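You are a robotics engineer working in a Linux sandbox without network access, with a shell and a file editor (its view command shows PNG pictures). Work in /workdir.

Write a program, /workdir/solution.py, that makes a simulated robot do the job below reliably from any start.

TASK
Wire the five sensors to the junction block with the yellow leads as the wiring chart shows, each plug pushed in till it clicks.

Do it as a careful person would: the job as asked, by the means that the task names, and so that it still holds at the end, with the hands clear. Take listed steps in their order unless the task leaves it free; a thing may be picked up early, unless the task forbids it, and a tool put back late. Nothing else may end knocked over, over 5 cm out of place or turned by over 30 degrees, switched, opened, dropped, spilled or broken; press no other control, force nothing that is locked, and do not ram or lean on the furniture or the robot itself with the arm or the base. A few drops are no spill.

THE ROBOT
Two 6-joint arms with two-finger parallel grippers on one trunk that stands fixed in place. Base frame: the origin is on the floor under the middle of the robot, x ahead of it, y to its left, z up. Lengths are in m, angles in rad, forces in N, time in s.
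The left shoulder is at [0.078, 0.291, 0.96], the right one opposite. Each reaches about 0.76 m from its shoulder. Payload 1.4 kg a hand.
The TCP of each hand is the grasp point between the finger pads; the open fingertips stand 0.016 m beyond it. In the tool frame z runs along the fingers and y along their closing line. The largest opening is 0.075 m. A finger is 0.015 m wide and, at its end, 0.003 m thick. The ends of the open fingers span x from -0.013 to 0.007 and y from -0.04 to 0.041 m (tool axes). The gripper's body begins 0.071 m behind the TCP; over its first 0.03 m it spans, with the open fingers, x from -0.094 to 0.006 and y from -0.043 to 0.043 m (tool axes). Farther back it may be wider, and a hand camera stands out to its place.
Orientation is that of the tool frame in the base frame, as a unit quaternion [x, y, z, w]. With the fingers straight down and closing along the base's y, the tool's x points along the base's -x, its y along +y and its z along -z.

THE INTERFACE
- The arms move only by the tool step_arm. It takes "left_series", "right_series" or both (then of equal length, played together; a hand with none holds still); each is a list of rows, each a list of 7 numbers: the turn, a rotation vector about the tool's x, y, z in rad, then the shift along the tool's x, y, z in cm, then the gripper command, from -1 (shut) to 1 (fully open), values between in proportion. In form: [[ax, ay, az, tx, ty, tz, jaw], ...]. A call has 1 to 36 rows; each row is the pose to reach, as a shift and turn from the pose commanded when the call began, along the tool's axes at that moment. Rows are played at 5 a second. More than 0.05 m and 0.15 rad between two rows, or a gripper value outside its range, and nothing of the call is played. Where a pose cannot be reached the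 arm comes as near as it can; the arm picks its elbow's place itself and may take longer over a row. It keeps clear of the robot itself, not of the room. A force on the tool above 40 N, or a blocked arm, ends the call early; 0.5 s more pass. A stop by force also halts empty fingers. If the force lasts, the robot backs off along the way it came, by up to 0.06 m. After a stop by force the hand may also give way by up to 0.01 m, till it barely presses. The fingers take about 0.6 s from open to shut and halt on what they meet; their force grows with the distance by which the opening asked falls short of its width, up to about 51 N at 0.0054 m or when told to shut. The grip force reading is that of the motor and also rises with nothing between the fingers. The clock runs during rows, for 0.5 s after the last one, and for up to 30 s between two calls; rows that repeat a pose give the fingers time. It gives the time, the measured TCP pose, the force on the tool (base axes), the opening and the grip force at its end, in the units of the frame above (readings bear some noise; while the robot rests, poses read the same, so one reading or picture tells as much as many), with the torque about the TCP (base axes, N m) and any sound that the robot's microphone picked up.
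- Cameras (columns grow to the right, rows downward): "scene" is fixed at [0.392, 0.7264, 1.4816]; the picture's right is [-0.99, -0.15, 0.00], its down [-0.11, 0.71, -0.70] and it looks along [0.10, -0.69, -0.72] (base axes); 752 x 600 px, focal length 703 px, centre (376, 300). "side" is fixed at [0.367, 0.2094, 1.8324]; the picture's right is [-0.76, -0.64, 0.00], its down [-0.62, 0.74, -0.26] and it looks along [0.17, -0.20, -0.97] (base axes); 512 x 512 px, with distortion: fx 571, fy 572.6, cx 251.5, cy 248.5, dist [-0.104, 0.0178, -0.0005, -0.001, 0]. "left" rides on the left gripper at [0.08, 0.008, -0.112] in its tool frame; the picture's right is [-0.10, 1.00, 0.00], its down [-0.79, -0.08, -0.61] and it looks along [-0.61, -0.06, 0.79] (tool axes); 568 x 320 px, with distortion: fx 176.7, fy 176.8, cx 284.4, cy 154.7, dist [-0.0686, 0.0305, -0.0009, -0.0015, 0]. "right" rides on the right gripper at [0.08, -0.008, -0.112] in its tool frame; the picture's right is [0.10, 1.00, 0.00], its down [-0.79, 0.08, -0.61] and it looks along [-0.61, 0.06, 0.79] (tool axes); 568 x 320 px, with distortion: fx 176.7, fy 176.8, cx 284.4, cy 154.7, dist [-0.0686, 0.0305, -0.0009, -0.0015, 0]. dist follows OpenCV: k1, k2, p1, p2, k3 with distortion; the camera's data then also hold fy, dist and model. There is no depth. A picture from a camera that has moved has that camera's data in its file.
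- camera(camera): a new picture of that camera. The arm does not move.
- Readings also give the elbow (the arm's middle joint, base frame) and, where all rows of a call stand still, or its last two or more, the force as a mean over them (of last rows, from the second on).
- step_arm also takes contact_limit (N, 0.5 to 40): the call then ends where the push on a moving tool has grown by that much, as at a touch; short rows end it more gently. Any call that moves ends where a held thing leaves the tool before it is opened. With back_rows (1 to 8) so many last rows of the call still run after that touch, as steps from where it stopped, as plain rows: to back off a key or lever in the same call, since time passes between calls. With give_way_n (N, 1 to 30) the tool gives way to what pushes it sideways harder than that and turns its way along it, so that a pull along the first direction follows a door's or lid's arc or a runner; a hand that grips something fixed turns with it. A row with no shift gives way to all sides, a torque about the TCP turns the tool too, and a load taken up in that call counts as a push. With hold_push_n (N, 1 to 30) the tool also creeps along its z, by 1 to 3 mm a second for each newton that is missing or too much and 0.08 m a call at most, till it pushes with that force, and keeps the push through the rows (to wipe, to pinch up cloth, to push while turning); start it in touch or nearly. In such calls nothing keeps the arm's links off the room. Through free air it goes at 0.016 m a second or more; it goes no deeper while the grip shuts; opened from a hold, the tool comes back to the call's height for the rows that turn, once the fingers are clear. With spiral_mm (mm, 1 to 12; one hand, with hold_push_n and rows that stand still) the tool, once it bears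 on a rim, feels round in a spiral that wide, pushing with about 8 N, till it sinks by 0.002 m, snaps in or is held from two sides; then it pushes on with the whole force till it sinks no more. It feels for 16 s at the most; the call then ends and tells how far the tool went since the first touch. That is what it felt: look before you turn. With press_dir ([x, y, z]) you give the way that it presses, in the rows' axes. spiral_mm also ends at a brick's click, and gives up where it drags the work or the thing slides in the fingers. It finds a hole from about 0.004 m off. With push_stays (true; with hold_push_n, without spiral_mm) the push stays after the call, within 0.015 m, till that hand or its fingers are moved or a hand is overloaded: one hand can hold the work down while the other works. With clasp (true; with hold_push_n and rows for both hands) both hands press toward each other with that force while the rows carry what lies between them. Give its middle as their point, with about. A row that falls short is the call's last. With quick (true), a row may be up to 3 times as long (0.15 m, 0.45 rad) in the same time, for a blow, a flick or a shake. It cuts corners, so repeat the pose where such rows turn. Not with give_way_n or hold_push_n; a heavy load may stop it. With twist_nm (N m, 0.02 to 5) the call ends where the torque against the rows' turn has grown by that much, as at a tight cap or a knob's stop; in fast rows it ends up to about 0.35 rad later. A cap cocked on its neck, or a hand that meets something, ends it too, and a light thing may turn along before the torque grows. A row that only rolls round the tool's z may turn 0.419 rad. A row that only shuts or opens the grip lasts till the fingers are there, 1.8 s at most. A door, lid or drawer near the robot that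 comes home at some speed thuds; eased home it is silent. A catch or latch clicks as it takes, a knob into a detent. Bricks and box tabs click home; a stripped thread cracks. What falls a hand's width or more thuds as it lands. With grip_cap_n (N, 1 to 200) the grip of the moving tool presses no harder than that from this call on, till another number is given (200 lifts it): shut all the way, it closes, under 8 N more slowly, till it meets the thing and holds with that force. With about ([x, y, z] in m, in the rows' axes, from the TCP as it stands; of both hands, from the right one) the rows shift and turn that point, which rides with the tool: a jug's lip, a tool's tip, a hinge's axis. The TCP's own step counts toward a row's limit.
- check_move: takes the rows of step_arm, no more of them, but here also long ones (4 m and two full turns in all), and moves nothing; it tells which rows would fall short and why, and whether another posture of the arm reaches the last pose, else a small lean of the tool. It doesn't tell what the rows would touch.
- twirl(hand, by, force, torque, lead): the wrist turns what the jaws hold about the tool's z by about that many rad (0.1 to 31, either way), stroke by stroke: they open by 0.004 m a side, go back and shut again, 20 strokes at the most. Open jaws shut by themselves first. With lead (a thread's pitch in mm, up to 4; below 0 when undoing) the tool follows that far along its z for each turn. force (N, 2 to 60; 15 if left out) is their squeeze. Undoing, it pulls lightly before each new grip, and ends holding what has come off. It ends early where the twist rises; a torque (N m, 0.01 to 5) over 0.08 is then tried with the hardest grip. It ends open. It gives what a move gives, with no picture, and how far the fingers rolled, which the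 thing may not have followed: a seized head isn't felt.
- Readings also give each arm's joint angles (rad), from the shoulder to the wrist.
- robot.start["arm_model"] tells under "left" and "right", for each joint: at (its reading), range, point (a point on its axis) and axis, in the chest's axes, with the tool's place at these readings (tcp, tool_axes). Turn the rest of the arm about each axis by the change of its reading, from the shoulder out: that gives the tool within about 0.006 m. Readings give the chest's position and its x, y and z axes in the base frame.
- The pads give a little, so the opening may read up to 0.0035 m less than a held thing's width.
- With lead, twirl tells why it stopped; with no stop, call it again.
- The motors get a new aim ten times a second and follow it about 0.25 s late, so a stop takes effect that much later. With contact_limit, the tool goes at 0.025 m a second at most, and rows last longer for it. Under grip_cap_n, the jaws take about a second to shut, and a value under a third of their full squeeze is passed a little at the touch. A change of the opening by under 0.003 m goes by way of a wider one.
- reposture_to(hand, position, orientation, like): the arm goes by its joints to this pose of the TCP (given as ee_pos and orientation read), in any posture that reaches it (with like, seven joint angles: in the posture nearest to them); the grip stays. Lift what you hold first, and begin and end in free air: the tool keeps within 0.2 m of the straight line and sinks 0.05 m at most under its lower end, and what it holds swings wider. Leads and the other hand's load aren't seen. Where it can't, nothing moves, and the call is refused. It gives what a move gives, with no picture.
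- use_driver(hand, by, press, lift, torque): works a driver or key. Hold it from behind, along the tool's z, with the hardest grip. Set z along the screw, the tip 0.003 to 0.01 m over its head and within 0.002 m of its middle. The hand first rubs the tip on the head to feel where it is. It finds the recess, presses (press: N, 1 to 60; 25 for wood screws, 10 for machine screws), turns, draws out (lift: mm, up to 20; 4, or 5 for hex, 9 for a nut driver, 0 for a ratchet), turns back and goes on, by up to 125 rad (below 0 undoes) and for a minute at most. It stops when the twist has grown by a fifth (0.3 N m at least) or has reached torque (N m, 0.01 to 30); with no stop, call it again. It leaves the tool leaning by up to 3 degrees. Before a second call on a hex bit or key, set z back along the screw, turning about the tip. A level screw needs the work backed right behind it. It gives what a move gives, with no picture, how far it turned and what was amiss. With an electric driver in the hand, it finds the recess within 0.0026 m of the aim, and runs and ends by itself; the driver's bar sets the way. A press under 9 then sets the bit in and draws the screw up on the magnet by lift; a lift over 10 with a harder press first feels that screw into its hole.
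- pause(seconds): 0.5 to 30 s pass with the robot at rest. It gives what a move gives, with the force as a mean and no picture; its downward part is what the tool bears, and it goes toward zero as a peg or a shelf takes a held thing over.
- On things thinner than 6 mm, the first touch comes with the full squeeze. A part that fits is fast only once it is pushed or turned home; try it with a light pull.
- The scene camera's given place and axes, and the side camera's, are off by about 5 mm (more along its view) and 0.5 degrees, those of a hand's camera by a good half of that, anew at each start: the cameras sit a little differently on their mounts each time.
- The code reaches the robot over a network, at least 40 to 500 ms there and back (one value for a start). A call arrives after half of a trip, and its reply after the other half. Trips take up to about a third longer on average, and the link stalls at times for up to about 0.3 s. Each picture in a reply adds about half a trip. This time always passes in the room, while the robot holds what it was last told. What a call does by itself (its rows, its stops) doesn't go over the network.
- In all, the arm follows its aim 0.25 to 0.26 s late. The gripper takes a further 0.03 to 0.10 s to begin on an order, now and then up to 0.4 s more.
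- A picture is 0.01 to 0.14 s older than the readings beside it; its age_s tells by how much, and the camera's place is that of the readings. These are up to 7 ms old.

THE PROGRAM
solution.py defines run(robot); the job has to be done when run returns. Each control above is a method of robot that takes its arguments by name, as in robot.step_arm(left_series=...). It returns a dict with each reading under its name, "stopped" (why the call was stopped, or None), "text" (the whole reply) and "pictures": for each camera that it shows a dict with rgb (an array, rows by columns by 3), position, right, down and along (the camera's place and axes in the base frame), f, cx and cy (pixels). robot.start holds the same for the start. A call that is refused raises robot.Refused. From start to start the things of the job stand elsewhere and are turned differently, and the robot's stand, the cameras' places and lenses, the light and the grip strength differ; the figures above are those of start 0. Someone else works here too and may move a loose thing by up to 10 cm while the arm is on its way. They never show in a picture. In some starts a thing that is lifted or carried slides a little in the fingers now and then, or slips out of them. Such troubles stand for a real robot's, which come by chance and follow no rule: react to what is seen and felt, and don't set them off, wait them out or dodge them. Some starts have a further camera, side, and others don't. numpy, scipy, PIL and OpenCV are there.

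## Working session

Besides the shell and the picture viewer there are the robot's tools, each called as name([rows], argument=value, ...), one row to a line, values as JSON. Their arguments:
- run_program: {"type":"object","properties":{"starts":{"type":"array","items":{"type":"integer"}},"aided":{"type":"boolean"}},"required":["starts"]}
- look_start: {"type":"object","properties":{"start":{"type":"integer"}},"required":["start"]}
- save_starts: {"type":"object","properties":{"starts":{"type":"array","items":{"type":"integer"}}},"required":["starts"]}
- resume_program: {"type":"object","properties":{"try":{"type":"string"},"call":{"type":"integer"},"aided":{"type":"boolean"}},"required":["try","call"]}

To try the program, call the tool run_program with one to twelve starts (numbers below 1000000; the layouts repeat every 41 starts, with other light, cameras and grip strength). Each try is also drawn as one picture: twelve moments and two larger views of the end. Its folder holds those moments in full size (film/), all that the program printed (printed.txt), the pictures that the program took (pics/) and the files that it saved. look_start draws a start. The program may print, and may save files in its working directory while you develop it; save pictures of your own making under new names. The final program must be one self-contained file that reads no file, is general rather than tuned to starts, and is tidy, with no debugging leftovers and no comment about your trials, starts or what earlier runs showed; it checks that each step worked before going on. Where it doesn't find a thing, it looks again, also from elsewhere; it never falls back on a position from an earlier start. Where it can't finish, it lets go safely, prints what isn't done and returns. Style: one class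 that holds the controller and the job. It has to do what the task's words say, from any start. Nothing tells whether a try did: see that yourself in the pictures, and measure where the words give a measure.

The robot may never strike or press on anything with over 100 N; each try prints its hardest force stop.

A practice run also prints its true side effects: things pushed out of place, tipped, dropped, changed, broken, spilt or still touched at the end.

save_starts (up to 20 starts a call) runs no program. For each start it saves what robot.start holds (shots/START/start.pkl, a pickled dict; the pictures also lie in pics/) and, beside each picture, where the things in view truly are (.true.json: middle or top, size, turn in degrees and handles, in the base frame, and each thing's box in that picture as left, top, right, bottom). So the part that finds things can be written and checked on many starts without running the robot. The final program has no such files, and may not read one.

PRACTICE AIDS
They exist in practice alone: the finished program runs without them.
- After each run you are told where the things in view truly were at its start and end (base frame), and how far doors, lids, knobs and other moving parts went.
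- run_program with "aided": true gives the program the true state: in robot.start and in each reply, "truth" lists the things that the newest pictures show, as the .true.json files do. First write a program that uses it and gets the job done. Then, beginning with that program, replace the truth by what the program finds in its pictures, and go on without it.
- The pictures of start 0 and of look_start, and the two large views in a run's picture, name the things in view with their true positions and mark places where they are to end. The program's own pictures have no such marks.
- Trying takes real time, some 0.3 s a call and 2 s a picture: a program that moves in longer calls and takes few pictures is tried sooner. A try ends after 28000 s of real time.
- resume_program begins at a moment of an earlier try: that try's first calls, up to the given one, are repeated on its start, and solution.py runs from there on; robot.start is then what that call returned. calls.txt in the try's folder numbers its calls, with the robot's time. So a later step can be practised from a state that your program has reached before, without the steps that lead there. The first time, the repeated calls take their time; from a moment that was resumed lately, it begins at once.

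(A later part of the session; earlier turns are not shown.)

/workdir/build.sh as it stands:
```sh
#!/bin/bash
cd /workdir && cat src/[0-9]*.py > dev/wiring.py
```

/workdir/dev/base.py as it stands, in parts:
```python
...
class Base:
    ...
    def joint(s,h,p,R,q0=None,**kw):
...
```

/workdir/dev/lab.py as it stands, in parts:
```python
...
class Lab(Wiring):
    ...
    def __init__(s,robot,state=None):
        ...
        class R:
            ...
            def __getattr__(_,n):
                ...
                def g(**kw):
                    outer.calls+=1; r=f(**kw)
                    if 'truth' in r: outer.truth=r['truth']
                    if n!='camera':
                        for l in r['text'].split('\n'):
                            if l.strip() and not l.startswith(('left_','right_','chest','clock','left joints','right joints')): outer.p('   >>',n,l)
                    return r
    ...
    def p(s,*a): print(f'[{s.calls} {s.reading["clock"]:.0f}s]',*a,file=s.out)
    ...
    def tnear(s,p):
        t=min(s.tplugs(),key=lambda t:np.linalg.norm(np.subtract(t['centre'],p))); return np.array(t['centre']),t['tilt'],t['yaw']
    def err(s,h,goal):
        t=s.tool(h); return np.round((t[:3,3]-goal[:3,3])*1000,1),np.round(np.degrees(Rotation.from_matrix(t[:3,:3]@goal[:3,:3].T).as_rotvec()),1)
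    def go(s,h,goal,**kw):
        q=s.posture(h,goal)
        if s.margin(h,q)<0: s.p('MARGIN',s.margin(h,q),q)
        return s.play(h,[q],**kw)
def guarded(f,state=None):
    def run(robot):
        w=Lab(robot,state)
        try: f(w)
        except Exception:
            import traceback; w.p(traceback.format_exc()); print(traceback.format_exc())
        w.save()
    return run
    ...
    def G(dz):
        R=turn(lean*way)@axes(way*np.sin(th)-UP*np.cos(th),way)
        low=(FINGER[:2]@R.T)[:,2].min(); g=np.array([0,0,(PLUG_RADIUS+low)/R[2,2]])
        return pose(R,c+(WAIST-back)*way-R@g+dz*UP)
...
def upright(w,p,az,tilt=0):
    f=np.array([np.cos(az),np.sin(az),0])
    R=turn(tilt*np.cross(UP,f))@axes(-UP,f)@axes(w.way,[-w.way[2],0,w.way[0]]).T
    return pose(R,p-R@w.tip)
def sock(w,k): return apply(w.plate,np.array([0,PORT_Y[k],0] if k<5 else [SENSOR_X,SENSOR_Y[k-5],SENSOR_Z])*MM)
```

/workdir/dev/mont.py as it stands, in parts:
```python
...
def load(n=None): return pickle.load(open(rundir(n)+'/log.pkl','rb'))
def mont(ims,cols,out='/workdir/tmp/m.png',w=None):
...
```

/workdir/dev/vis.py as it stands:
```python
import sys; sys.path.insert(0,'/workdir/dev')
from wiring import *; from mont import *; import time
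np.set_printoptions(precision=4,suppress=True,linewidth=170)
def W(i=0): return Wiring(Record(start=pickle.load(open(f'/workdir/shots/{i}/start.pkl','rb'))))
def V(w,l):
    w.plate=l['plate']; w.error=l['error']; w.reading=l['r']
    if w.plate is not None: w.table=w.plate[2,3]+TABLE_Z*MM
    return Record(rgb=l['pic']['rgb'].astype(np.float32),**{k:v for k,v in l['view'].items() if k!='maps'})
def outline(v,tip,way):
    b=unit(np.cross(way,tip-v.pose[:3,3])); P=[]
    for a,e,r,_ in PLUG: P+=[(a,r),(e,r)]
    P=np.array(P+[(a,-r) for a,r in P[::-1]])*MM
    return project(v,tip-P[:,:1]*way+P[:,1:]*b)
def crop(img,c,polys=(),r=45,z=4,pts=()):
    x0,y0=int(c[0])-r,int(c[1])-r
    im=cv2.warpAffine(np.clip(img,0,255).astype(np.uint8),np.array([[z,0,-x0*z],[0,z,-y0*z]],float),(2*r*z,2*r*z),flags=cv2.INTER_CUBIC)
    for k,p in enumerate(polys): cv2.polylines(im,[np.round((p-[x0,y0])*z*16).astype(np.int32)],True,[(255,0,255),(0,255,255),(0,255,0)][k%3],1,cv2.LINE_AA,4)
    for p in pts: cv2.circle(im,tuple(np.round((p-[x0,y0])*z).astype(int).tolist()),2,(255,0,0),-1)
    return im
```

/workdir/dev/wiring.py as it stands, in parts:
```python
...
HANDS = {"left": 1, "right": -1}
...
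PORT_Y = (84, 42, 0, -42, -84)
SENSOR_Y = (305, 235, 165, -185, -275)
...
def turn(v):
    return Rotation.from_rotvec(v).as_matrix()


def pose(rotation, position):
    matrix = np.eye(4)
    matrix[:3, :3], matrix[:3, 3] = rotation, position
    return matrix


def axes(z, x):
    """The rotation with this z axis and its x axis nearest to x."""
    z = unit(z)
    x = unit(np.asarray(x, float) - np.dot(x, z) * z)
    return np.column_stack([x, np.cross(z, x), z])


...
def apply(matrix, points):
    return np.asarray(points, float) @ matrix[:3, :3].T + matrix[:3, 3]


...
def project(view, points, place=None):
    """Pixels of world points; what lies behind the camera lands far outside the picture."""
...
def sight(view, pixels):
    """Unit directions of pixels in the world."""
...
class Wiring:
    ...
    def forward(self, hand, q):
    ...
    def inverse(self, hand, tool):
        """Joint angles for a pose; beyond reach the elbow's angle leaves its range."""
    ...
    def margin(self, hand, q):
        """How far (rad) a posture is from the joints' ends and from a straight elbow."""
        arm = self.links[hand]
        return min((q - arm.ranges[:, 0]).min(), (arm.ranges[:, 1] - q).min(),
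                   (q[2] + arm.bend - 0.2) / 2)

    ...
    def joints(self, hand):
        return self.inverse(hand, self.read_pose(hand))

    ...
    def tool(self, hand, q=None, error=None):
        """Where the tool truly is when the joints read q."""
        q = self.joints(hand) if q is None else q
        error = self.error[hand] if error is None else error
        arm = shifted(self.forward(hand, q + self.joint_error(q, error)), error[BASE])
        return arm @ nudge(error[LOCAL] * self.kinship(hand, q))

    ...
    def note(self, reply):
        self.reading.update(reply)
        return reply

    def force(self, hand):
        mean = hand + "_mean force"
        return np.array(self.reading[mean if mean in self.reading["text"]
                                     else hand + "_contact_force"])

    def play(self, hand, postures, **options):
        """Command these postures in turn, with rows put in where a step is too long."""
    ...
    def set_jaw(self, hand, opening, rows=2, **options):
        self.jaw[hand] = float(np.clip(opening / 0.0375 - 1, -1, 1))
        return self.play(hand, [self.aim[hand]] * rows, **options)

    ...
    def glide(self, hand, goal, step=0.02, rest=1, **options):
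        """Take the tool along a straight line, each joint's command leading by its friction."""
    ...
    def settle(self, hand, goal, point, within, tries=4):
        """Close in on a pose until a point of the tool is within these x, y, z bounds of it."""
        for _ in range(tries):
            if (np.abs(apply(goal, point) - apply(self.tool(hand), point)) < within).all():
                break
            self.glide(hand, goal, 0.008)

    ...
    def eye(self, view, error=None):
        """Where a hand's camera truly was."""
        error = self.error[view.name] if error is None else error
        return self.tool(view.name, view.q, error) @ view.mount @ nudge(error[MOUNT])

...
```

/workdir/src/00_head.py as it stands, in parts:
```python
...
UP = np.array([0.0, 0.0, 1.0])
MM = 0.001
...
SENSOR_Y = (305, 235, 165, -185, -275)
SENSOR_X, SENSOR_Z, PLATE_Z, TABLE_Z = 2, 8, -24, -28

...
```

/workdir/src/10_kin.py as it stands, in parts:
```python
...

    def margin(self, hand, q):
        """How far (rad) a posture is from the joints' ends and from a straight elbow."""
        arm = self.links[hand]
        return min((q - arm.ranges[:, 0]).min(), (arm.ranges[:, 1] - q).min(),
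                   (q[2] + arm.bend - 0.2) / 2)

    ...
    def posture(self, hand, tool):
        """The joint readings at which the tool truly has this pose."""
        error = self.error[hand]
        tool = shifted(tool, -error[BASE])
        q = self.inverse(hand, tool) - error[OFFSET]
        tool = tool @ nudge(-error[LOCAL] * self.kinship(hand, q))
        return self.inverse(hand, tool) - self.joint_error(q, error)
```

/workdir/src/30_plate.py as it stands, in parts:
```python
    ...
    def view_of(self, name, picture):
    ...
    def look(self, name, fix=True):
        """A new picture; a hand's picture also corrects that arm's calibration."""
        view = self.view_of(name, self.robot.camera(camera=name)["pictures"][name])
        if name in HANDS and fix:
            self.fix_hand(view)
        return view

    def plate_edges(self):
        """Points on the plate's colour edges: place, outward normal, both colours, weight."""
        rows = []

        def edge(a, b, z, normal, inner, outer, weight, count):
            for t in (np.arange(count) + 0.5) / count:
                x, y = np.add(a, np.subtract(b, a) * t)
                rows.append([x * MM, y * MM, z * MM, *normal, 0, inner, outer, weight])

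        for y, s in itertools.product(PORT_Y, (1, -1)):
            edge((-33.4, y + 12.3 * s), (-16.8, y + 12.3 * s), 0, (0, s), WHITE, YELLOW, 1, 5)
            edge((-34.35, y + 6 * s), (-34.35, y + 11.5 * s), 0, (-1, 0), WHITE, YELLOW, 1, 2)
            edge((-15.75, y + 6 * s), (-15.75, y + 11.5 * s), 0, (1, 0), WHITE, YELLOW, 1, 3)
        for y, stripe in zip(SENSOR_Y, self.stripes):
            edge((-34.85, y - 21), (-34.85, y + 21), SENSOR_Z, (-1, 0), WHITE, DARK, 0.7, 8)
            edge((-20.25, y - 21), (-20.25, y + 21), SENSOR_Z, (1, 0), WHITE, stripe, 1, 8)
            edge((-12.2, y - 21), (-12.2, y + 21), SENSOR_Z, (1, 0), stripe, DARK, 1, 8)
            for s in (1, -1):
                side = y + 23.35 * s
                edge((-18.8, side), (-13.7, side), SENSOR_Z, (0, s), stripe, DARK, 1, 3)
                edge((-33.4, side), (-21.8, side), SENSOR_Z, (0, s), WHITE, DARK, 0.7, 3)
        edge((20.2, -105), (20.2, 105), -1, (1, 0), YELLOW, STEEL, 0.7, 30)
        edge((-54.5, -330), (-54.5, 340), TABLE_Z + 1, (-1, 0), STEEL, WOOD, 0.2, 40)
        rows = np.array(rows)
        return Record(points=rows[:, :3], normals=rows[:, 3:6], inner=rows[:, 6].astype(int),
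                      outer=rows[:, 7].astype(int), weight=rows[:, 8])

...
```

View /workdir/tmp/m.png

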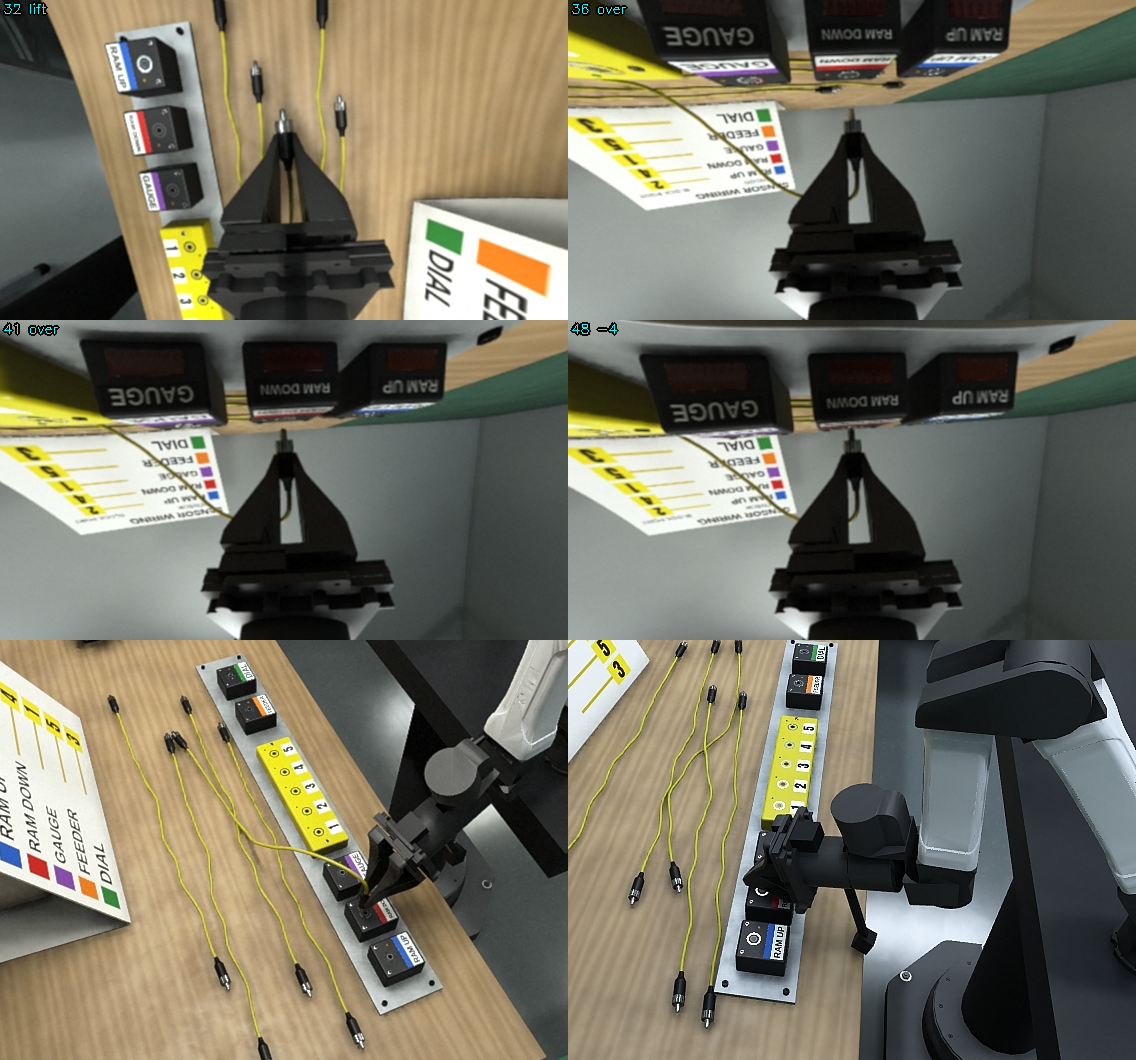

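```bash
cd /workdir; sed -i 's/PLATE_Z, TABLE_Z = 2, 8, -24, -28/PLATE_Z, TABLE_Z = 2, 8, -24, -30/' src/00_head.py; sed -i 's/(-54.5, 340), TABLE_Z + 1/(-54.5, 340), TABLE_Z + 3/' src/30_plate.py; ./build.sh
sed -i "s/'left joints','right joints')): outer.p/'left joints','right joints','stops so')): outer.p/" dev/lab.py
sed -i "s/print(f'\[{s.calls} {s.reading\[\"clock\"\]:.0f}s\]',\*a,file=s.out)/print(f'[{s.calls} {s.reading[\"clock\"]:.0f}s]',' '.join(str(round(x,4) if isinstance(x,float) else x) for x in a).replace('array',''),file=s.out)/" dev/lab.py
cat > solution.py <<'EOF'
import sys; sys.path.insert(0,'/workdir/dev')
from lab import *
def job(w):
    h='left'; S=sock(w,6)+[-0.0045,0,0]; az=np.arctan2(S[1]-0.3,S[0]-0.06)
    def st(t): w.look(h,False,tag=t); w.p(t,w.tnear(w.tool(h)[:3,3]),*w.err(h,upright(w,S,az)),w.force(h),w.reading[h+'_opening'])
    for off in ([0,0,0],[-0.002,0.002,0],[0.002,-0.002,0]):
        g=upright(w,S+0.003*UP+off,az); w.settle(h,g,w.tip,[0.001,0.001,0.002]); st('above')
        w.play(h,[w.aim[h]]*5,hold_push_n=15,spiral_mm=5,press_dir=(w.tool(h)[:3,:3].T@-UP).tolist()); st('spiral')
        w.p({k:v for k,v in w.reading.items() if not k.startswith(('left','right','chest','pic','truth','arm','text'))})
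        w.look('scene')
        w.note(w.robot.pause(seconds=1)); st('pause')
        w.aim[h]=w.joints(h)
        for dz in (-5,0,5,10,15,20):
            w.glide(h,upright(w,S+dz*MM*UP,az),0.004,rest=2); st(f'up{dz}')
run=guarded(job,'/workdir/runs/010_start5/state_42.pkl')
EOF
```

```text
(no output)
```

resume_program(try="010_start5", call=42, aided=true)

```text
start 5: the program ran to its end; ended at 139 s after 66 calls; force stops 0; side effects: sw lead5 a is still touched; sw lead5 is still touched; picture: runs/011_start5/film.png
truly, at the start (base frame, m): sensor lead middle [0.48, 0.232, 0.743]; sensor plug middle [0.495, 0.509, 0.747], turned -2.0 degrees; sensor plug middle [0.465, -0.045, 0.747], turned -3.0 degrees; sensor lead middle [0.515, 0.144, 0.743]; sensor plug middle [0.527, 0.421, 0.747], turned -2.0 degrees; sensor plug middle [0.503, -0.133, 0.747], turned -2.0 degrees; sensor lead middle [0.585, 0.218, 0.743]; sensor plug middle [0.612, 0.494, 0.747], turned -3.0 degrees; sensor plug middle [0.558, -0.058, 0.747], turned -2.0 degrees; sensor lead middle [0.622, 0.093, 0.743]; sensor plug middle [0.623, 0.37, 0.747], turned 1.0 degrees; sensor plug middle [0.62, -0.185, 0.747], turned 0.0 degrees; sensor lead middle [0.55, 0.078, 0.743]; sensor plug middle [0.557, 0.355, 0.747], turned -1.0 degrees; sensor plug middle [0.544, -0.199, 0.747], turned -1.0 degrees; foot bush middle [0.397, -0.408, 0.755], turned 180.0 degrees
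truly, at the end (base frame, m): sensor lead middle [0.48, 0.232, 0.743]; sensor plug middle [0.495, 0.509, 0.747], turned -2.0 degrees; sensor plug middle [0.465, -0.045, 0.747], turned -3.0 degrees; sensor lead middle [0.515, 0.144, 0.743]; sensor plug middle [0.527, 0.421, 0.747], turned 1.0 degrees; sensor plug middle [0.503, -0.133, 0.747], turned 0.0 degrees; sensor lead middle [0.585, 0.218, 0.743]; sensor plug middle [0.612, 0.494, 0.747], turned -3.0 degrees; sensor plug middle [0.558, -0.058, 0.747], turned 3.0 degrees; sensor lead middle [0.622, 0.093, 0.743]; sensor plug middle [0.623, 0.37, 0.747], turned 1.0 degrees; sensor plug middle [0.62, -0.185, 0.747], turned 0.0 degrees; sensor lead middle [0.493, 0.195, 0.794]; sensor plug middle [0.411, 0.374, 0.802], turned 12.0 degrees; sensor plug middle [0.541, -0.058, 0.747], turned -168.0 degrees; guide bush middle [0.397, -0.498, 0.753], turned 180.0 degrees
```

```bash
cd /workdir; ls runs | tail -2; cat runs/011*/out.txt | cut -c1-400
```

```text
010_start5
011_start5
[47 66s] above (([0.415, 0.373, 0.802]), 1, 11.0) [-3.4 -0.5  0.4] [ 0.1  0.4 -0. ] [-0.5  0.2  3.2] 0.0122
[48 66s]    >> step_arm the left tool went since the first touch: [-0.0016, 0.0001, -0.0065]
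[48 66s]    >> step_arm heard: snap
[48 66s]    >> step_arm stopped in row 5 (left hand): it sank and bears again, or is held from two sides; the commanded pose is now the measured one
[49 71s] spiral (([0.415, 0.375, 0.793]), 4, 11.0) [ -4.4   0.9 -10. ] [ 0.7 -4.7 -0.6] [-7.6  -2.31 11.67] 0.0122
[49 71s] {'stopped': 'stopped in row 5 (left hand): it sank and bears again, or is held from two sides; the commanded pose is now the measured one', 'clock': 71.3, 'taken': '', 'the left tool went since the first touch': [-0.0016, 0.0001, -0.0065], 'heard': 'snap', 'stopped in row 5 (left hand)': 'it sank and bears again, or is held from two sides; the commanded pose is now the measured one'}
[52 73s] pause (([0.415, 0.375, 0.793]), 4, 11.0) [ -4.4   1.  -10.1] [ 0.7 -4.7 -0.6] [-0.16 -0.13 -0.71] 0.0122
[54 75s] up-5 (([0.417, 0.375, 0.793]), 2, 12.0) [-0.6  0.  -8.3] [0.  0.9 0.3] [-0.49  0.85 -4.76] 0.0122
[56 76s] up0 (([0.417, 0.375, 0.796]), 2, 12.0) [-0.9  0.8 -5.3] [-0.2  1.1  0.4] [  9.07   1.77 -13.02] 0.0122
[57 76s]    >> step_arm heard: pop
[58 78s] up5 (([0.413, 0.374, 0.803]), 2, 12.0) [-4.3 -0.4  1.8] [-0.1  1.   0.3] [ 1.33  0.23 -3.67] 0.0122
[60 80s] up10 (([0.416, 0.374, 0.808]), 2, 11.0) [-1.3  0.6  6.6] [-0.2  1.  -0.1] [-0.15 -0.7  -4.49] 0.0122
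[62 82s] up15 (([0.414, 0.374, 0.811]), 2, 12.0) [-3.3 -0.6  9.7] [0.  1.2 0.2] [ 2.47  1.   -3.95] 0.0122
[64 83s] up20 (([0.414, 0.373, 0.818]), 2, 11.0) [-3.  -0.5 17. ] [-0.3  0.9  0.2] [-0.45 -0.54 -1.93] 0.0122
[69 88s] above (([0.413, 0.377, 0.802]), 2, 12.0) [-3.8  1.5  0.7] [-0.   0.8  0. ] [-1.1 -0.1 -3.2] 0.0122
[70 88s]    >> step_arm the left tool went since the first touch: [-0.0023, -0.0002, -0.0057]
[70 88s]    >> step_arm heard: snap
[70 88s]    >> step_arm stopped in row 5 (left hand): it sank and bears again, or is held from two sides; the commanded pose is now the measured one
[71 96s] spiral (([0.415, 0.375, 0.793]), 4, 10.0) [ -4.5   1.  -10.2] [ 0.8 -5.2 -1.1] [-7.38 -2.07 11.66] 0.0122
[71 96s] {'stopped': 'stopped in row 5 (left hand): it sank and bears again, or is held from two sides; the commanded pose is now the measured one', 'clock': 95.9, 'taken': '', 'the left tool went since the first touch': [-0.0023, -0.0002, -0.0057], 'heard': 'snap', 'stopped in row 5 (left hand)': 'it sank and bears again, or is held from two sides; the commanded pose is now the measured one'}
[74 98s] pause (([0.415, 0.375, 0.793]), 4, 10.0) [ -4.5   1.1 -10.3] [ 0.8 -5.2 -1.1] [ 0.26 -0.25 -0.83] 0.0122
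[76 99s] up-5 (([0.417, 0.375, 0.793]), 2, 12.0) [-0.7  0.3 -8.5] [-0.1  0.5  0.2] [-0.06  0.88 -4.16] 0.0122
[78 101s] up0 (([0.417, 0.375, 0.794]), 3, 12.0) [-0.7 -0.3 -6.7] [-0.1  0.9  0.1] [  9.17   2.6  -12.67] 0.0122
[79 101s]    >> step_arm heard: pop
[80 103s] up5 (([0.416, 0.374, 0.805]), 2, 11.0) [-1.4  0.5  3.2] [-0.1  0.5 -0.1] [ 2.87  0.18 -3.27] 0.0122
[82 104s] up10 (([0.411, 0.374, 0.806]), 3, 12.0) [-6.3 -0.5  4.4] [-0.1  1.5  0.3] [ 0.49  0.71 -1.38] 0.0122
[84 106s] up15 (([0.414, 0.372, 0.811]), 3, 11.0) [-3.1 -2.2  9.9] [-0.5  1.3 -0.2] [-0.69  0.05 -1.41] 0.0122
[86 108s] up20 (([0.414, 0.374, 0.817]), 3, 12.0) [-3.1  1.2 15.8] [-0.   1.3  0.3] [ 0.01 -0.44 -2.4 ] 0.0122
[91 112s] above (([0.418, 0.371, 0.803]), 2, 11.0) [ 1.2 -3.8  1.8] [-0.3  0.4 -0.3] [-0.8  1.4 -1.3] 0.0122
[92 112s]    >> step_arm the left tool went since the first touch: [0.0103, 0.0011, -0.0149]
[93 124s] spiral (([0.448, 0.375, 0.778]), 3, 11.0) [ 27.4   1.4 -27.3] [ 0.5 -4.3 -0.6] [-2.14 -0.99  9.53] 0.0122
[93 124s] {'stopped': None, 'clock': 124.2, 'taken': '', 'the left tool went since the first touch': [0.0103, 0.0011, -0.0149], 'heard': 'pop', 'stopped in row 5 (left hand)': 'it sank and bears again, or is held from two sides; the commanded pose is now the measured one'}
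[96 126s] pause (([0.448, 0.375, 0.778]), 3, 11.0) [ 27.4   1.4 -27.3] [ 0.5 -4.3 -0.6] [-1.75 -1.49 10.67] 0.0122
[98 129s] up-5 (([0.437, 0.373, 0.798]), 1, 10.0) [14.5 -0.1 -6.9] [-0.7  0.  -0.8] [14.    0.25 -7.03] 0.0122
[100 131s] up0 (([0.426, 0.374, 0.802]), 1, 11.0) [ 6.8  0.9 -1.1] [-0.4  0.4 -0.4] [ 4.02 -0.14  1.28] 0.0122
[102 133s] up5 (([0.42 , 0.374, 0.802]), 3, 11.0) [ 1.7 -0.6 -0.9] [-0.2  2.1 -0.1] [3.03 0.53 0.98] 0.0122
[104 135s] up10 (([0.417, 0.375, 0.801]), 4, 11.0) [-0.8  1.7 -1.1] [-0.3  3.   0.1] [ 6.54  0.43 -3.16] 0.0122
[106 137s] up15 (([0.415, 0.375, 0.802]), 0, 12.0) [-2.7 -0.1  0.8] [-0.8  4.1 -0.1] [ 5.25  1.26 -1.8 ] 0.0122
[108 139s] up20 (([0.411, 0.374, 0.802]), 2, 12.0) [-7.6 -0.8  1. ] [-1.1  5.6  0.2] [ 4.02  0.82 -1.16] 0.0122
```

```bash
cd /workdir; python3 - <<'EOF'
import sys; sys.path.insert(0,'/workdir/dev')
from vis import *
P=pickle.load(open('tmp/plates.pkl','rb'))
print([(i,np.round(P[i,'scene'][:2,3],2).tolist()) for i in range(20)])
ims=[]
for i,c in ((8,'scene'),(8,'side'),(1,'scene'),(2,'scene')):
    w=W(i); v=w.view_of(c,w.robot.start['pictures'][c]); im=v.rgb.astype(np.uint8).copy(); print(v.pose[:3,3])
    for z,col in ((0.893,(255,0,255)),):
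        p=project(v,np.array([[0.13,-0.42,z],[0.13,0,z],[0.13,0.42,z],[-0.1,0.42,z]])); cv2.polylines(im,[p.astype(np.int32)],False,col)
    ims.append(im)
mont(ims,2)
EOF
```

```text
[(0, [0.47, -0.02]), (1, [0.31, 0.14]), (2, [0.41, 0.03]), (3, [0.32, 0.04]), (4, [0.41, 0.09]), (5, [0.42, 0.14]), (6, [0.47, -0.01]), (7, [0.32, 0.09]), (8, [0.32, -0.06]), (9, [0.27, 0.04]), (10, [0.46, 0.04]), (11, [0.31, 0.14]), (12, [0.27, 0.13]), (13, [0.46, -0.07]), (14, [0.42, 0.04]), (15, [0.42, -0.01]), (16, [0.37, 0.09]), (17, [0.27, 0.09]), (18, [0.36, -0.06]), (19, [0.32, -0.01])]
[0.5547 0.533  1.6562]
[ 0.0015 -0.1236  1.7963]
[ 0.6813 -0.4701  1.6566]
[ 0.8505 -0.5233  1.4951]
```

View /workdir/tmp/m.png

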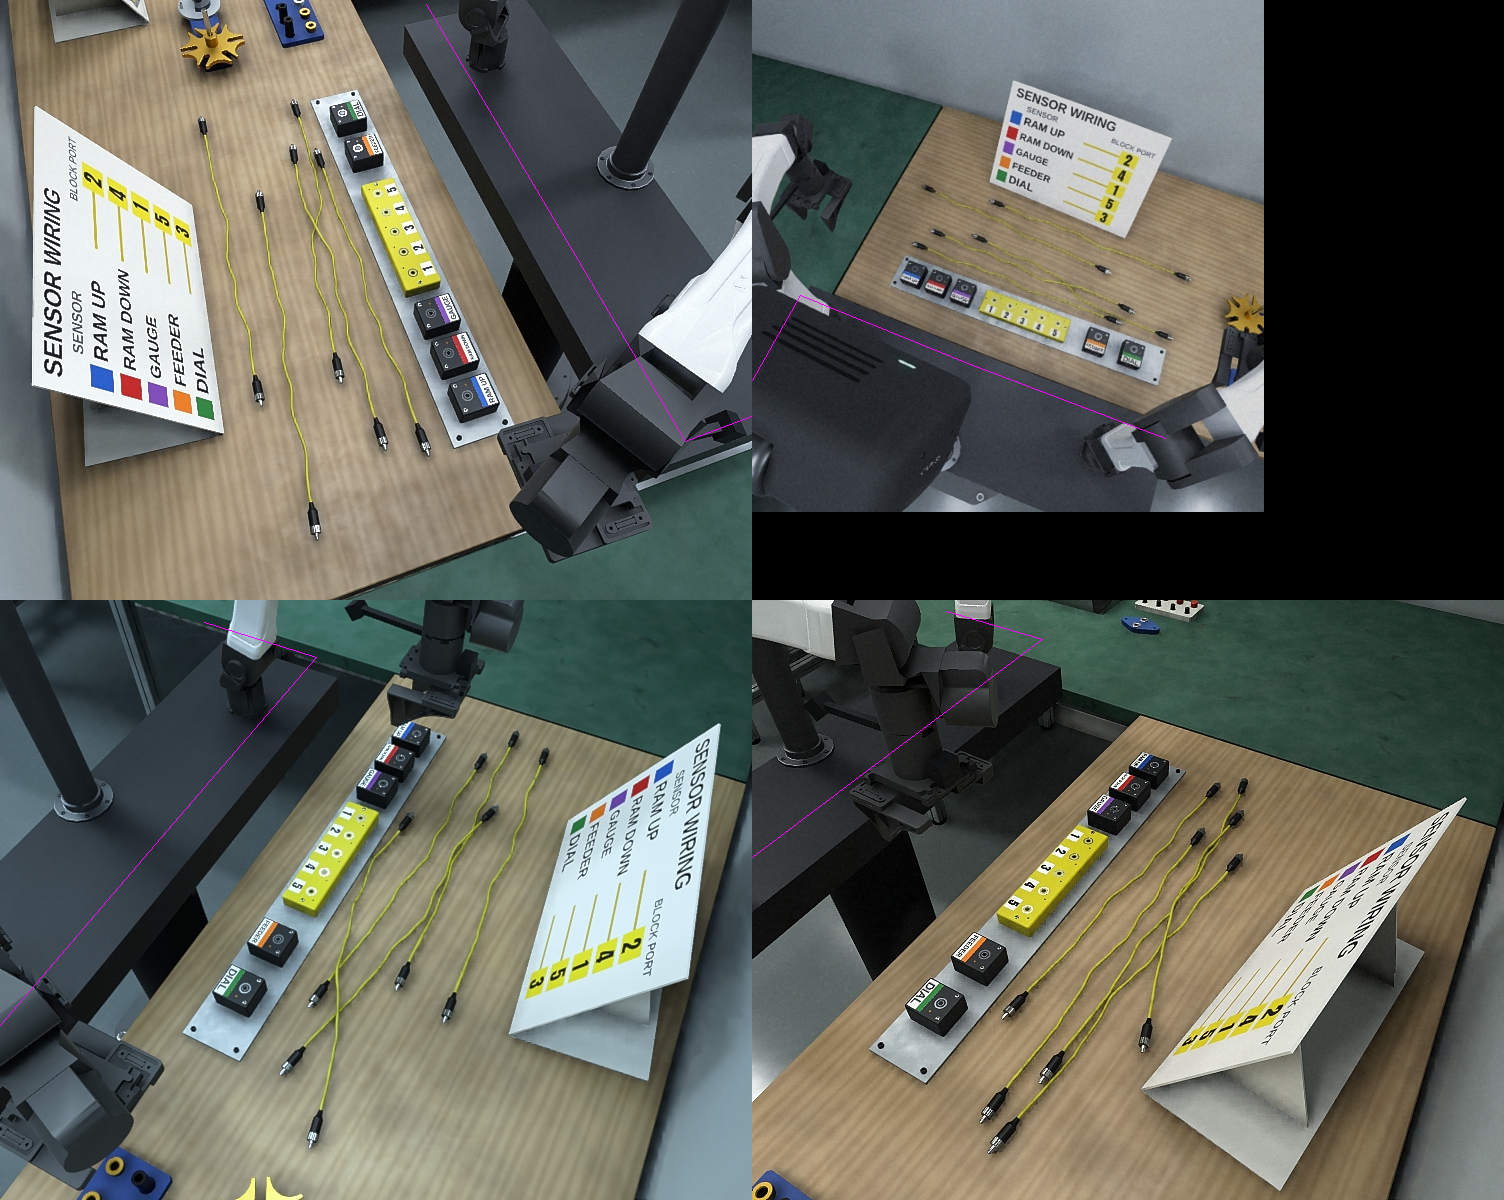

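```bash
cd /workdir; python3 - <<'EOF'
import sys; sys.path.insert(0,'/workdir/dev')
from vis import *
P=pickle.load(open('tmp/plates.pkl','rb'))
def tri(obs,rel=False):
    A=np.zeros((3,3));b=np.zeros(3)
    for i,px,*m in obs:
        w=W(i); v=w.view_of('scene',w.robot.start['pictures']['scene']); d=sight(v,np.array(px,float)); o=v.pose[:3,3].copy()
        if rel: o=apply(np.linalg.inv(P[i,'scene']),o); d=P[i,'scene'][:3,:3].T@d
        if m: o*=[1,-1,1]; d*=[1,-1,1]
        M=np.eye(3)-np.outer(d,d); A+=M; b+=M@o
    return np.linalg.solve(A,b)
print('slab top',tri([(8,(404,24),1),(1,(338,75)),(2,(309,65))]),'bottom',tri([(8,(405,59),1),(1,(337,110)),(2,(310,104))]))
print('BL',tri([(8,(223,434)),(1,(623,224)),(2,(567,295))],1),'BR',tri([(8,(195,238)),(1,(510,431)),(2,(390,488))],1))
print('TL',tri([(8,(32,385)),(1,(719,123)),(2,(714,197))],1),'TR',tri([(8,(35,106)),(1,(689,391)),(2,(540,452))],1))
print('mast',tri([(8,(626,165)),(1,(83,206)),(2,(54,147))]))
# stiffness
w=W(5); L=load('10_5'); st=pickle.load(open('runs/010_start5/state_42.pkl','rb'))
print(open('runs/010_start5/calls.txt').read()[-600:])
EOF
```

```text
slab top [0.162  0.4353 0.85  ] bottom [0.1517 0.4438 0.7599]
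BL [ 0.365   0.2335 -0.0249] BR [ 0.3124 -0.168  -0.0753]
TL [0.4775 0.2205 0.2356] TR [ 0.4616 -0.2098  0.2394]
mast [-0.0466 -0.0056  0.8529]

27 45.4 s step_arm
28 46.8 s step_arm
29 48.1 s step_arm
30 48.2 s camera
31 50.3 s step_arm
32 50.4 s camera
33 54.9 s step_arm
34 55.0 s camera
35 56.6 s step_arm
36 56.7 s camera
37 58.3 s step_arm
38 59.3 s step_arm
39 60.3 s step_arm
40 61.3 s step_arm
41 61.4 s camera
42 61.8 s camera
43 62.8 s step_arm
44 63.8 s step_arm
45 65.2 s step_arm
46 65.3 s camera
47 66.7 s step_arm
48 66.8 s camera
49 68.5 s step_arm
50 68.5 s camera
51 70.6 s step_arm
52 70.7 s camera
53 72.9 s step_arm
54 73.0 s camera
55 75.5 s step_arm
56 75.5 s camera
57 78.0 s step_arm
58 78.1 s camera
59 78.2 s camera
```

```bash
cd /workdir; cat > dev/reach.py <<'EOF'
import sys; sys.path.insert(0,'/workdir/dev')
from vis import *
w=W(0)
def hand_balls(o):
    B=[]
    for s in (1,-1):
        for t in np.linspace(0,1,6):
            B+=[(5-3*t,s*(o/2+1.5+22*t),14-60*t,2+6*t),(-2-84*t,s*(o/2+1.5+22*t),14-68*t,2+6*t)]
        B+=[(x,s*30,-86,17) for x in (-80,-44,-8)]
    B+=[(-44,0,z,33) for z in (-120,-150,-175)]+[(87,0,-125,20),(55,0,-132,8),(20,0,-138,8)]
    return np.array(B)*MM
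def balls(h,q,o):
    T=w.forward(h,q); H=hand_balls(o); a=w.links[h]; P=np.c_[apply(T,H[:,:3]),H[:,3]]
    R=turn([0,0,q[0]]); f=q[1]+q[2]+a.bend
    el=a.foot+R@[a.shoulder+a.upper*np.sin(q[1]),0,a.upper*np.cos(q[1])]; wp=el+R@[a.fore*np.sin(f),0,a.fore*np.cos(f)]
    return np.vstack([P,np.r_[wp,0.04],np.r_[(wp+el)/2,0.04]])
def boxes(px,py,skip):
    B=[(-0.2,-0.44,0.76,0.16,0.44,0.85),(0.02,0.26,0.85,0.11,0.34,1.0),(0.02,-0.34,0.85,0.11,-0.26,1.0),(px-0.13,-2,0,2,2,0.74)]
    L=[(-55,-340,-30,35,350,-24),(-40,-110,-30,20,110,0)]+[(-38,y-25,-30,18,y+25,8) for y in SENSOR_Y]
    L+=[(s[0]-6,s[1]-6,s[2],s[0]+6,s[1]+6,s[2]+45) for k,s in enumerate(SOCK) if k!=skip]
    return np.vstack([B,np.array(L)*MM+[px,py,0.77]*2])
SOCK=np.array([(0,y,0) for y in PORT_Y]+[(2,y,8) for y in SENSOR_Y])
def clear(P,B):
    d=np.maximum(B[:,:3]-P[:,None,:3],P[:,None,:3]-B[:,3:]); d=np.linalg.norm(np.maximum(d,0),axis=2)+np.minimum(d.max(2),0)
    return (d-P[:,3:]).min()
if __name__=='__main__':
  for px in (0.265,0.315,0.365,0.465):
    for phi in (-45,0,15,30,45,60):
        s=f'{px} phi {phi:3d} '
        for py in (-0.06,0.04,0.14):
            s+=' | '
            for k in (5,6,7,0,2,4,8,9):
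                f=np.radians(phi); way=np.array([np.sin(f),0,np.cos(f)]); tip=np.array([0,0,0.0105])+0.028*way; n=0
                for h in HANDS:
                  for az in np.radians(np.arange(-180,180,15)):
                    R=axes(-UP,[np.cos(az),np.sin(az),0])@axes(way,[-way[2],0,way[0]]).T
                    ok=True
                    for dz in (-0.009,0.03):
                        q=w.inverse(h,pose(R,SOCK[k]*MM+[px,py,0.77+dz]-R@tip))
                        ok=ok and w.margin(h,q)>0.1 and clear(balls(h,q,25),boxes(px,py,k))>0.007
                    n+=ok
                s+=f'{n:3d}'
        print(s)
EOF
time python3 dev/reach.py
```

```text
0.265 phi -45  |   7  2  4  1  0  3  4  8 |   7  3  3  2  0  3  5  9 |   6  2  3  2  0  2  4  8
0.265 phi   0  |  15 16 29 16  6 10 17 16 |  16 13 15 14  6 16 23 17 |  15 13 15  8  4 15 31 25
0.265 phi  15  |  15 23 30  8  2  9 15 15 |  15 14 15  9  2  8 29 15 |  15 15 15  5  2  9 30 29
0.265 phi  30  |   9 12 14 10  6  9  9  6 |   6  5 11  9  6 10 14 10 |   9  7  6  8  6 10 14 14
0.265 phi  45  |   8  9 10  6  4  6  8  4 |   3  6  8  5  4  7 11  9 |   7  4  6  3  4  8 12 12
0.265 phi  60  |   2  3  4  0  0  0  4  1 |   1  1  3  0  0  1  6  4 |   2  0  2  0  0  2  7  6
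0.315 phi -45  |   5  0  3  1  0  2  2  6 |   6  0  1  1  0  2  4  6 |   6  0  0  0  0  1  5  7
0.315 phi   0  |  14 13 22 19  8  8 16 16 |  15 13 15 12  8 18 18 17 |  15 13 15  8  6 19 31 20
0.315 phi  15  |  15 15 29  9  2 10 15 14 |  15 15 15 10  2  9 26 15 |  15 15 15  5  2  9 29 28
0.315 phi  30  |  12 20 25 13  6 10 12 13 |  12 12 19 12  6 13 22 15 |  12 12 12  9  6 14 25 22
0.315 phi  45  |  10 13 12  8  4  8 10  7 |   6 10 11  7  4  9 12 11 |   7  5  8  5  4 10 14 14
0.315 phi  60  |   3  3  6  1  0  1  8  6 |   2  2  5  0  0  3 10  7 |   4  0  5  0  0  4 11  9
0.365 phi -45  |   4  0  3  1  0  2  0  4 |   4  0  1  1  0  3  3  4 |   3  0  0  0  0  3  6  6
0.365 phi   0  |  14 13 19 19  7  8 16 16 |  15 13 15  7  8 19 16 16 |  15 13 14  9  4 19 32 16
0.365 phi  15  |  15 14 27  9  2  4 15 14 |  14 15 15  8  2  9 15 15 |  15 15 15  5  1  9 30 15
0.365 phi  30  |  14 21 25 17  8 13 14 14 |  14 14 16 14  8 17 22 13 |  14 13 13  9  8 19 28 23
0.365 phi  45  |  16 20 22 15  6 12 16 12 |  11 15 17 12  6 15 21 19 |  11 11 11  9  6 16 23 22
0.365 phi  60  |   9 11 15  7  2  7 13  9 |   5  6 13  6  2  9 19 13 |   6  3  7  2  2  9 20 19
0.465 phi -45  |   3  0  2  0  0  0  0  2 |   2  0  0  1  0  1  0  3 |   2  0  0  0  0  1  2  3
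0.465 phi   0  |  14 12 15  6  2  8 16 16 |  15 13 14  8  2  5 16 16 |  15 13 14  9  4  8  8 16
0.465 phi  15  |  14 15 15  9  1  5 14 15 |  14 15 15  4  1  5 15 15 |  15 15 15  5  1  6 15 14
0.465 phi  30  |  14 14 19 15  8 10 14 14 |  14 14 13 11  8 15 14 14 |  14 14 13 10  5 16 23 17
0.465 phi  45  |  12 18 20 13  6 10 12 12 |  11 12 16 10  6 14 18 12 |  11 11 11  7  5 15 21 19
0.465 phi  60  |  10 11 14  7  2  6 14 10 |   8  6 11  6  2  8 18 15 |   7  5  7  4  2  9 19 19
real	0m11.164s
user	0m11.155s
sys	0m0.096s
```

```bash
cd /workdir; python3 - <<'EOF'
s=open('src/10_kin.py').read()
s=s.replace('''    def margin(self''','''    def jacobian(self, hand, q, point):
        """How a point of the tool moves with each joint."""
        here = apply(self.forward(hand, q), point)
        return np.array([apply(self.forward(hand, q + 1e-5 * step), point) - here
                         for step in np.eye(6)]).T / 1e-5

    def margin(self''')
open('src/10_kin.py','w').write(s)
EOF
./build.sh
cat > solution.py <<'EOF'
import sys; sys.path.insert(0,'/workdir/dev')
from lab import *
def job(w):
    h='left'; w.tip=w.tip+0.004*np.array([-w.way[2],0,w.way[0]]); S=sock(w,6); az=np.arctan2(S[1]-0.3,S[0]-0.06)
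    def st(t): w.look(h,False,tag=t); w.p(t,w.tnear(w.tool(h)[:3,3]),*w.err(h,upright(w,S,az)),w.force(h),w.reading[h+'_opening'])
    w.glide(h,upright(w,S+0.02*UP,az)); w.glide(h,upright(w,S+[-0.002,0,0.004],az)); 
    w.play(h,[w.aim[h]]*5,hold_push_n=15,spiral_mm=5,press_dir=(w.tool(h)[:3,:3].T@-UP).tolist()); st('spiral')
    q0=w.posture(h,upright(w,S-0.009*UP,az)); D=[]
    for j in range(6):
        for a in (0.04,-0.02,0.02):
            w.play(h,[q0+np.eye(6)[j]*a*(1 if j<3 else 2)]*4); q=w.joints(h); T=w.forward(h,q)
            J=np.array([np.r_[(w.forward(h,q+1e-5*e)-T)[:3,3],Rotation.from_matrix(w.forward(h,q+1e-5*e)[:3,:3]@T[:3,:3].T).as_rotvec()]/1e-5 for e in np.eye(6)])
            tau=-J@np.r_[w.force(h),w.reading[h+'_ft_torque']]; D.append((w.aim[h]-q,tau))
    D=np.array(D)
    for j in range(6): c=np.polyfit(D[:,0,j],D[:,1,j],1); w.p(j,c,np.std(np.polyval(c,D[:,0,j])-D[:,1,j]),np.ptp(D[:,0,j]))
run=guarded(job,'/workdir/runs/010_start5/state_42.pkl')
EOF
```

```text
(no output)
```

resume_program(try="010_start5", call=42, aided=true)

```text
start 5: the program ran to its end; ended at 106 s after 22 calls; force stops 0; side effects: sw lead5 a is still touched; picture: runs/012_start5/film.png
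truly, at the start (base frame, m): sensor lead middle [0.48, 0.232, 0.743]; sensor plug middle [0.495, 0.509, 0.747], turned -2.0 degrees; sensor plug middle [0.465, -0.045, 0.747], turned -3.0 degrees; sensor lead middle [0.515, 0.144, 0.743]; sensor plug middle [0.527, 0.421, 0.747], turned -2.0 degrees; sensor plug middle [0.503, -0.133, 0.747], turned -2.0 degrees; sensor lead middle [0.585, 0.218, 0.743]; sensor plug middle [0.612, 0.494, 0.747], turned -3.0 degrees; sensor plug middle [0.558, -0.058, 0.747], turned -2.0 degrees; sensor lead middle [0.622, 0.093, 0.743]; sensor plug middle [0.623, 0.37, 0.747], turned 1.0 degrees; sensor plug middle [0.62, -0.185, 0.747], turned 0.0 degrees; sensor lead middle [0.55, 0.078, 0.743]; sensor plug middle [0.557, 0.355, 0.747], turned -1.0 degrees; sensor plug middle [0.544, -0.199, 0.747], turned -1.0 degrees; foot bush middle [0.397, -0.408, 0.755], turned 180.0 degrees
truly, at the end (base frame, m): sensor lead middle [0.48, 0.232, 0.743]; sensor plug middle [0.495, 0.509, 0.747], turned -2.0 degrees; sensor plug middle [0.465, -0.045, 0.747], turned -3.0 degrees; sensor lead middle [0.515, 0.144, 0.743]; sensor plug middle [0.527, 0.421, 0.747], turned 0.0 degrees; sensor plug middle [0.503, -0.133, 0.747], turned 0.0 degrees; sensor lead middle [0.585, 0.218, 0.743]; sensor plug middle [0.612, 0.494, 0.747], turned -3.0 degrees; sensor plug middle [0.558, -0.058, 0.747], turned -1.0 degrees; sensor lead middle [0.622, 0.093, 0.743]; sensor plug middle [0.623, 0.37, 0.747], turned 1.0 degrees; sensor plug middle [0.62, -0.185, 0.747], turned 0.0 degrees; sensor lead middle [0.497, 0.195, 0.792]; sensor plug middle [0.416, 0.375, 0.793], turned 11.0 degrees; sensor plug middle [0.541, -0.058, 0.747], turned -168.0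 degrees; guide bush middle [0.397, -0.498, 0.753], turned 180.0 degrees
```

```bash
cd /workdir; cat runs/012*/out.txt | cut -c1-200
```

```text
[45 64s]    >> step_arm the left tool went since the first touch: [-0.0048, -0.0001, -0.0094]
[45 64s]    >> step_arm heard: snap
[45 64s]    >> step_arm stopped in row 5 (left hand): it sank and bears again, or is held from two sides; the commanded pose is now the measured one
[46 80s] spiral (([0.414, 0.374, 0.793]), 7, 12.0) [ -6.4  -1.  -10.4] [ 3.2 -7.   1.4] [ 0.7   0.39 11.6 ] 0.0122
[64 106s] 0 [24.1144 -0.0492] 0.4065 0.0324
[64 106s] 1 [67.7954  1.0178] 0.4998 0.0417
[64 106s] 2 [84.153  -0.2376] 0.2992 0.0543
[64 106s] 3 [3.0475 0.0478] 0.4031 0.115
[64 106s] 4 [ 7.2942 -0.0249] 0.157 0.0878
[64 106s] 5 [ 8.304  -0.0196] 0.0556 0.0342
```

```bash
cd /workdir; cat > solution.py <<'EOF'
import sys; sys.path.insert(0,'/workdir/dev')
from lab import *
def job(w):
    h='left'; w.set_jaw(h,0); tip=np.array([0.002,0,0.016]); D=[]
    K=np.array([80,80,80,40,20,20.])
    for z,x in (([0.7,0,-0.7],[-1,0,0]),([0.3,0.5,-0.8],[-1,0,0]),([0.3,-0.5,-0.8],[-1,0,0])):
        R=axes(z,x); p=apply(w.plate,[-0.075,0.2,-0.03]); G=lambda dz: pose(R,p+dz*UP-R@tip)
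        w.go(h,G(0.1)); w.glide(h,G(0.01)); w.glide(h,G(-0.003),0.004); q0=w.joints(h); J=w.jacobian(h,q0,tip)
        for F in ([0,0,5],[0,0,10],[0,0,20],[4,0,20],[-4,0,20],[0,4,20],[0,-4,20],[0,0,10],[0,0,5]):
            w.play(h,[q0-J.T@F/K]*5); q=w.joints(h); D.append((w.aim[h]-q,-J.T@w.force(h),-J.T@F))
            w.p(F,w.force(h),np.round((q-q0)*1000),np.round((w.aim[h]-q)*1000))
        w.glide(h,G(0.1))
    D=np.array(D)
    for j in range(6): c=np.polyfit(D[:,0,j],D[:,1,j],1); w.p(j,c,np.std(np.polyval(c,D[:,0,j])-D[:,1,j]),np.ptp(D[:,0,j]))
run=guarded(job,'/workdir/runs/010_start5/state_18.pkl')
EOF
```

```text
(no output)
```

resume_program(try="010_start5", call=18, aided=true)

```text
start 5: the program ran to its end; ended at 69 s after 40 calls; force stops 0; side effects: none; picture: runs/013_start5/film.png
truly, at the start (base frame, m): sensor lead middle [0.48, 0.232, 0.743]; sensor plug middle [0.495, 0.509, 0.747], turned -2.0 degrees; sensor plug middle [0.465, -0.045, 0.747], turned -3.0 degrees; sensor lead middle [0.515, 0.144, 0.743]; sensor plug middle [0.527, 0.421, 0.747], turned -2.0 degrees; sensor plug middle [0.503, -0.133, 0.747], turned -2.0 degrees; sensor lead middle [0.585, 0.218, 0.743]; sensor plug middle [0.612, 0.494, 0.747], turned -3.0 degrees; sensor plug middle [0.558, -0.058, 0.747], turned -2.0 degrees; sensor lead middle [0.622, 0.093, 0.743]; sensor plug middle [0.623, 0.37, 0.747], turned 1.0 degrees; sensor plug middle [0.62, -0.185, 0.747], turned 0.0 degrees; sensor lead middle [0.55, 0.078, 0.743]; sensor plug middle [0.557, 0.355, 0.747], turned -1.0 degrees; sensor plug middle [0.544, -0.199, 0.747], turned -1.0 degrees; foot bush middle [0.397, -0.408, 0.755], turned 180.0 degrees
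truly, at the end (base frame, m): sensor lead middle [0.48, 0.232, 0.743]; sensor plug middle [0.495, 0.509, 0.747], turned -2.0 degrees; sensor plug middle [0.465, -0.045, 0.747], turned -3.0 degrees; sensor lead middle [0.515, 0.144, 0.743]; sensor plug middle [0.527, 0.421, 0.747], turned -2.0 degrees; sensor plug middle [0.503, -0.133, 0.747], turned -2.0 degrees; sensor lead middle [0.585, 0.218, 0.743]; sensor plug middle [0.612, 0.494, 0.747], turned -3.0 degrees; sensor plug middle [0.558, -0.058, 0.747], turned -2.0 degrees; sensor lead middle [0.622, 0.093, 0.743]; sensor plug middle [0.623, 0.37, 0.747], turned 1.0 degrees; sensor plug middle [0.62, -0.185, 0.747], turned 0.0 degrees; sensor lead middle [0.55, 0.078, 0.743]; sensor plug middle [0.557, 0.355, 0.747], turned -1.0 degrees; sensor plug middle [0.544, -0.199, 0.747], turned -1.0 degrees; guide bush middle [0.397, -0.498, 0.753], turned 180.0 degrees
```

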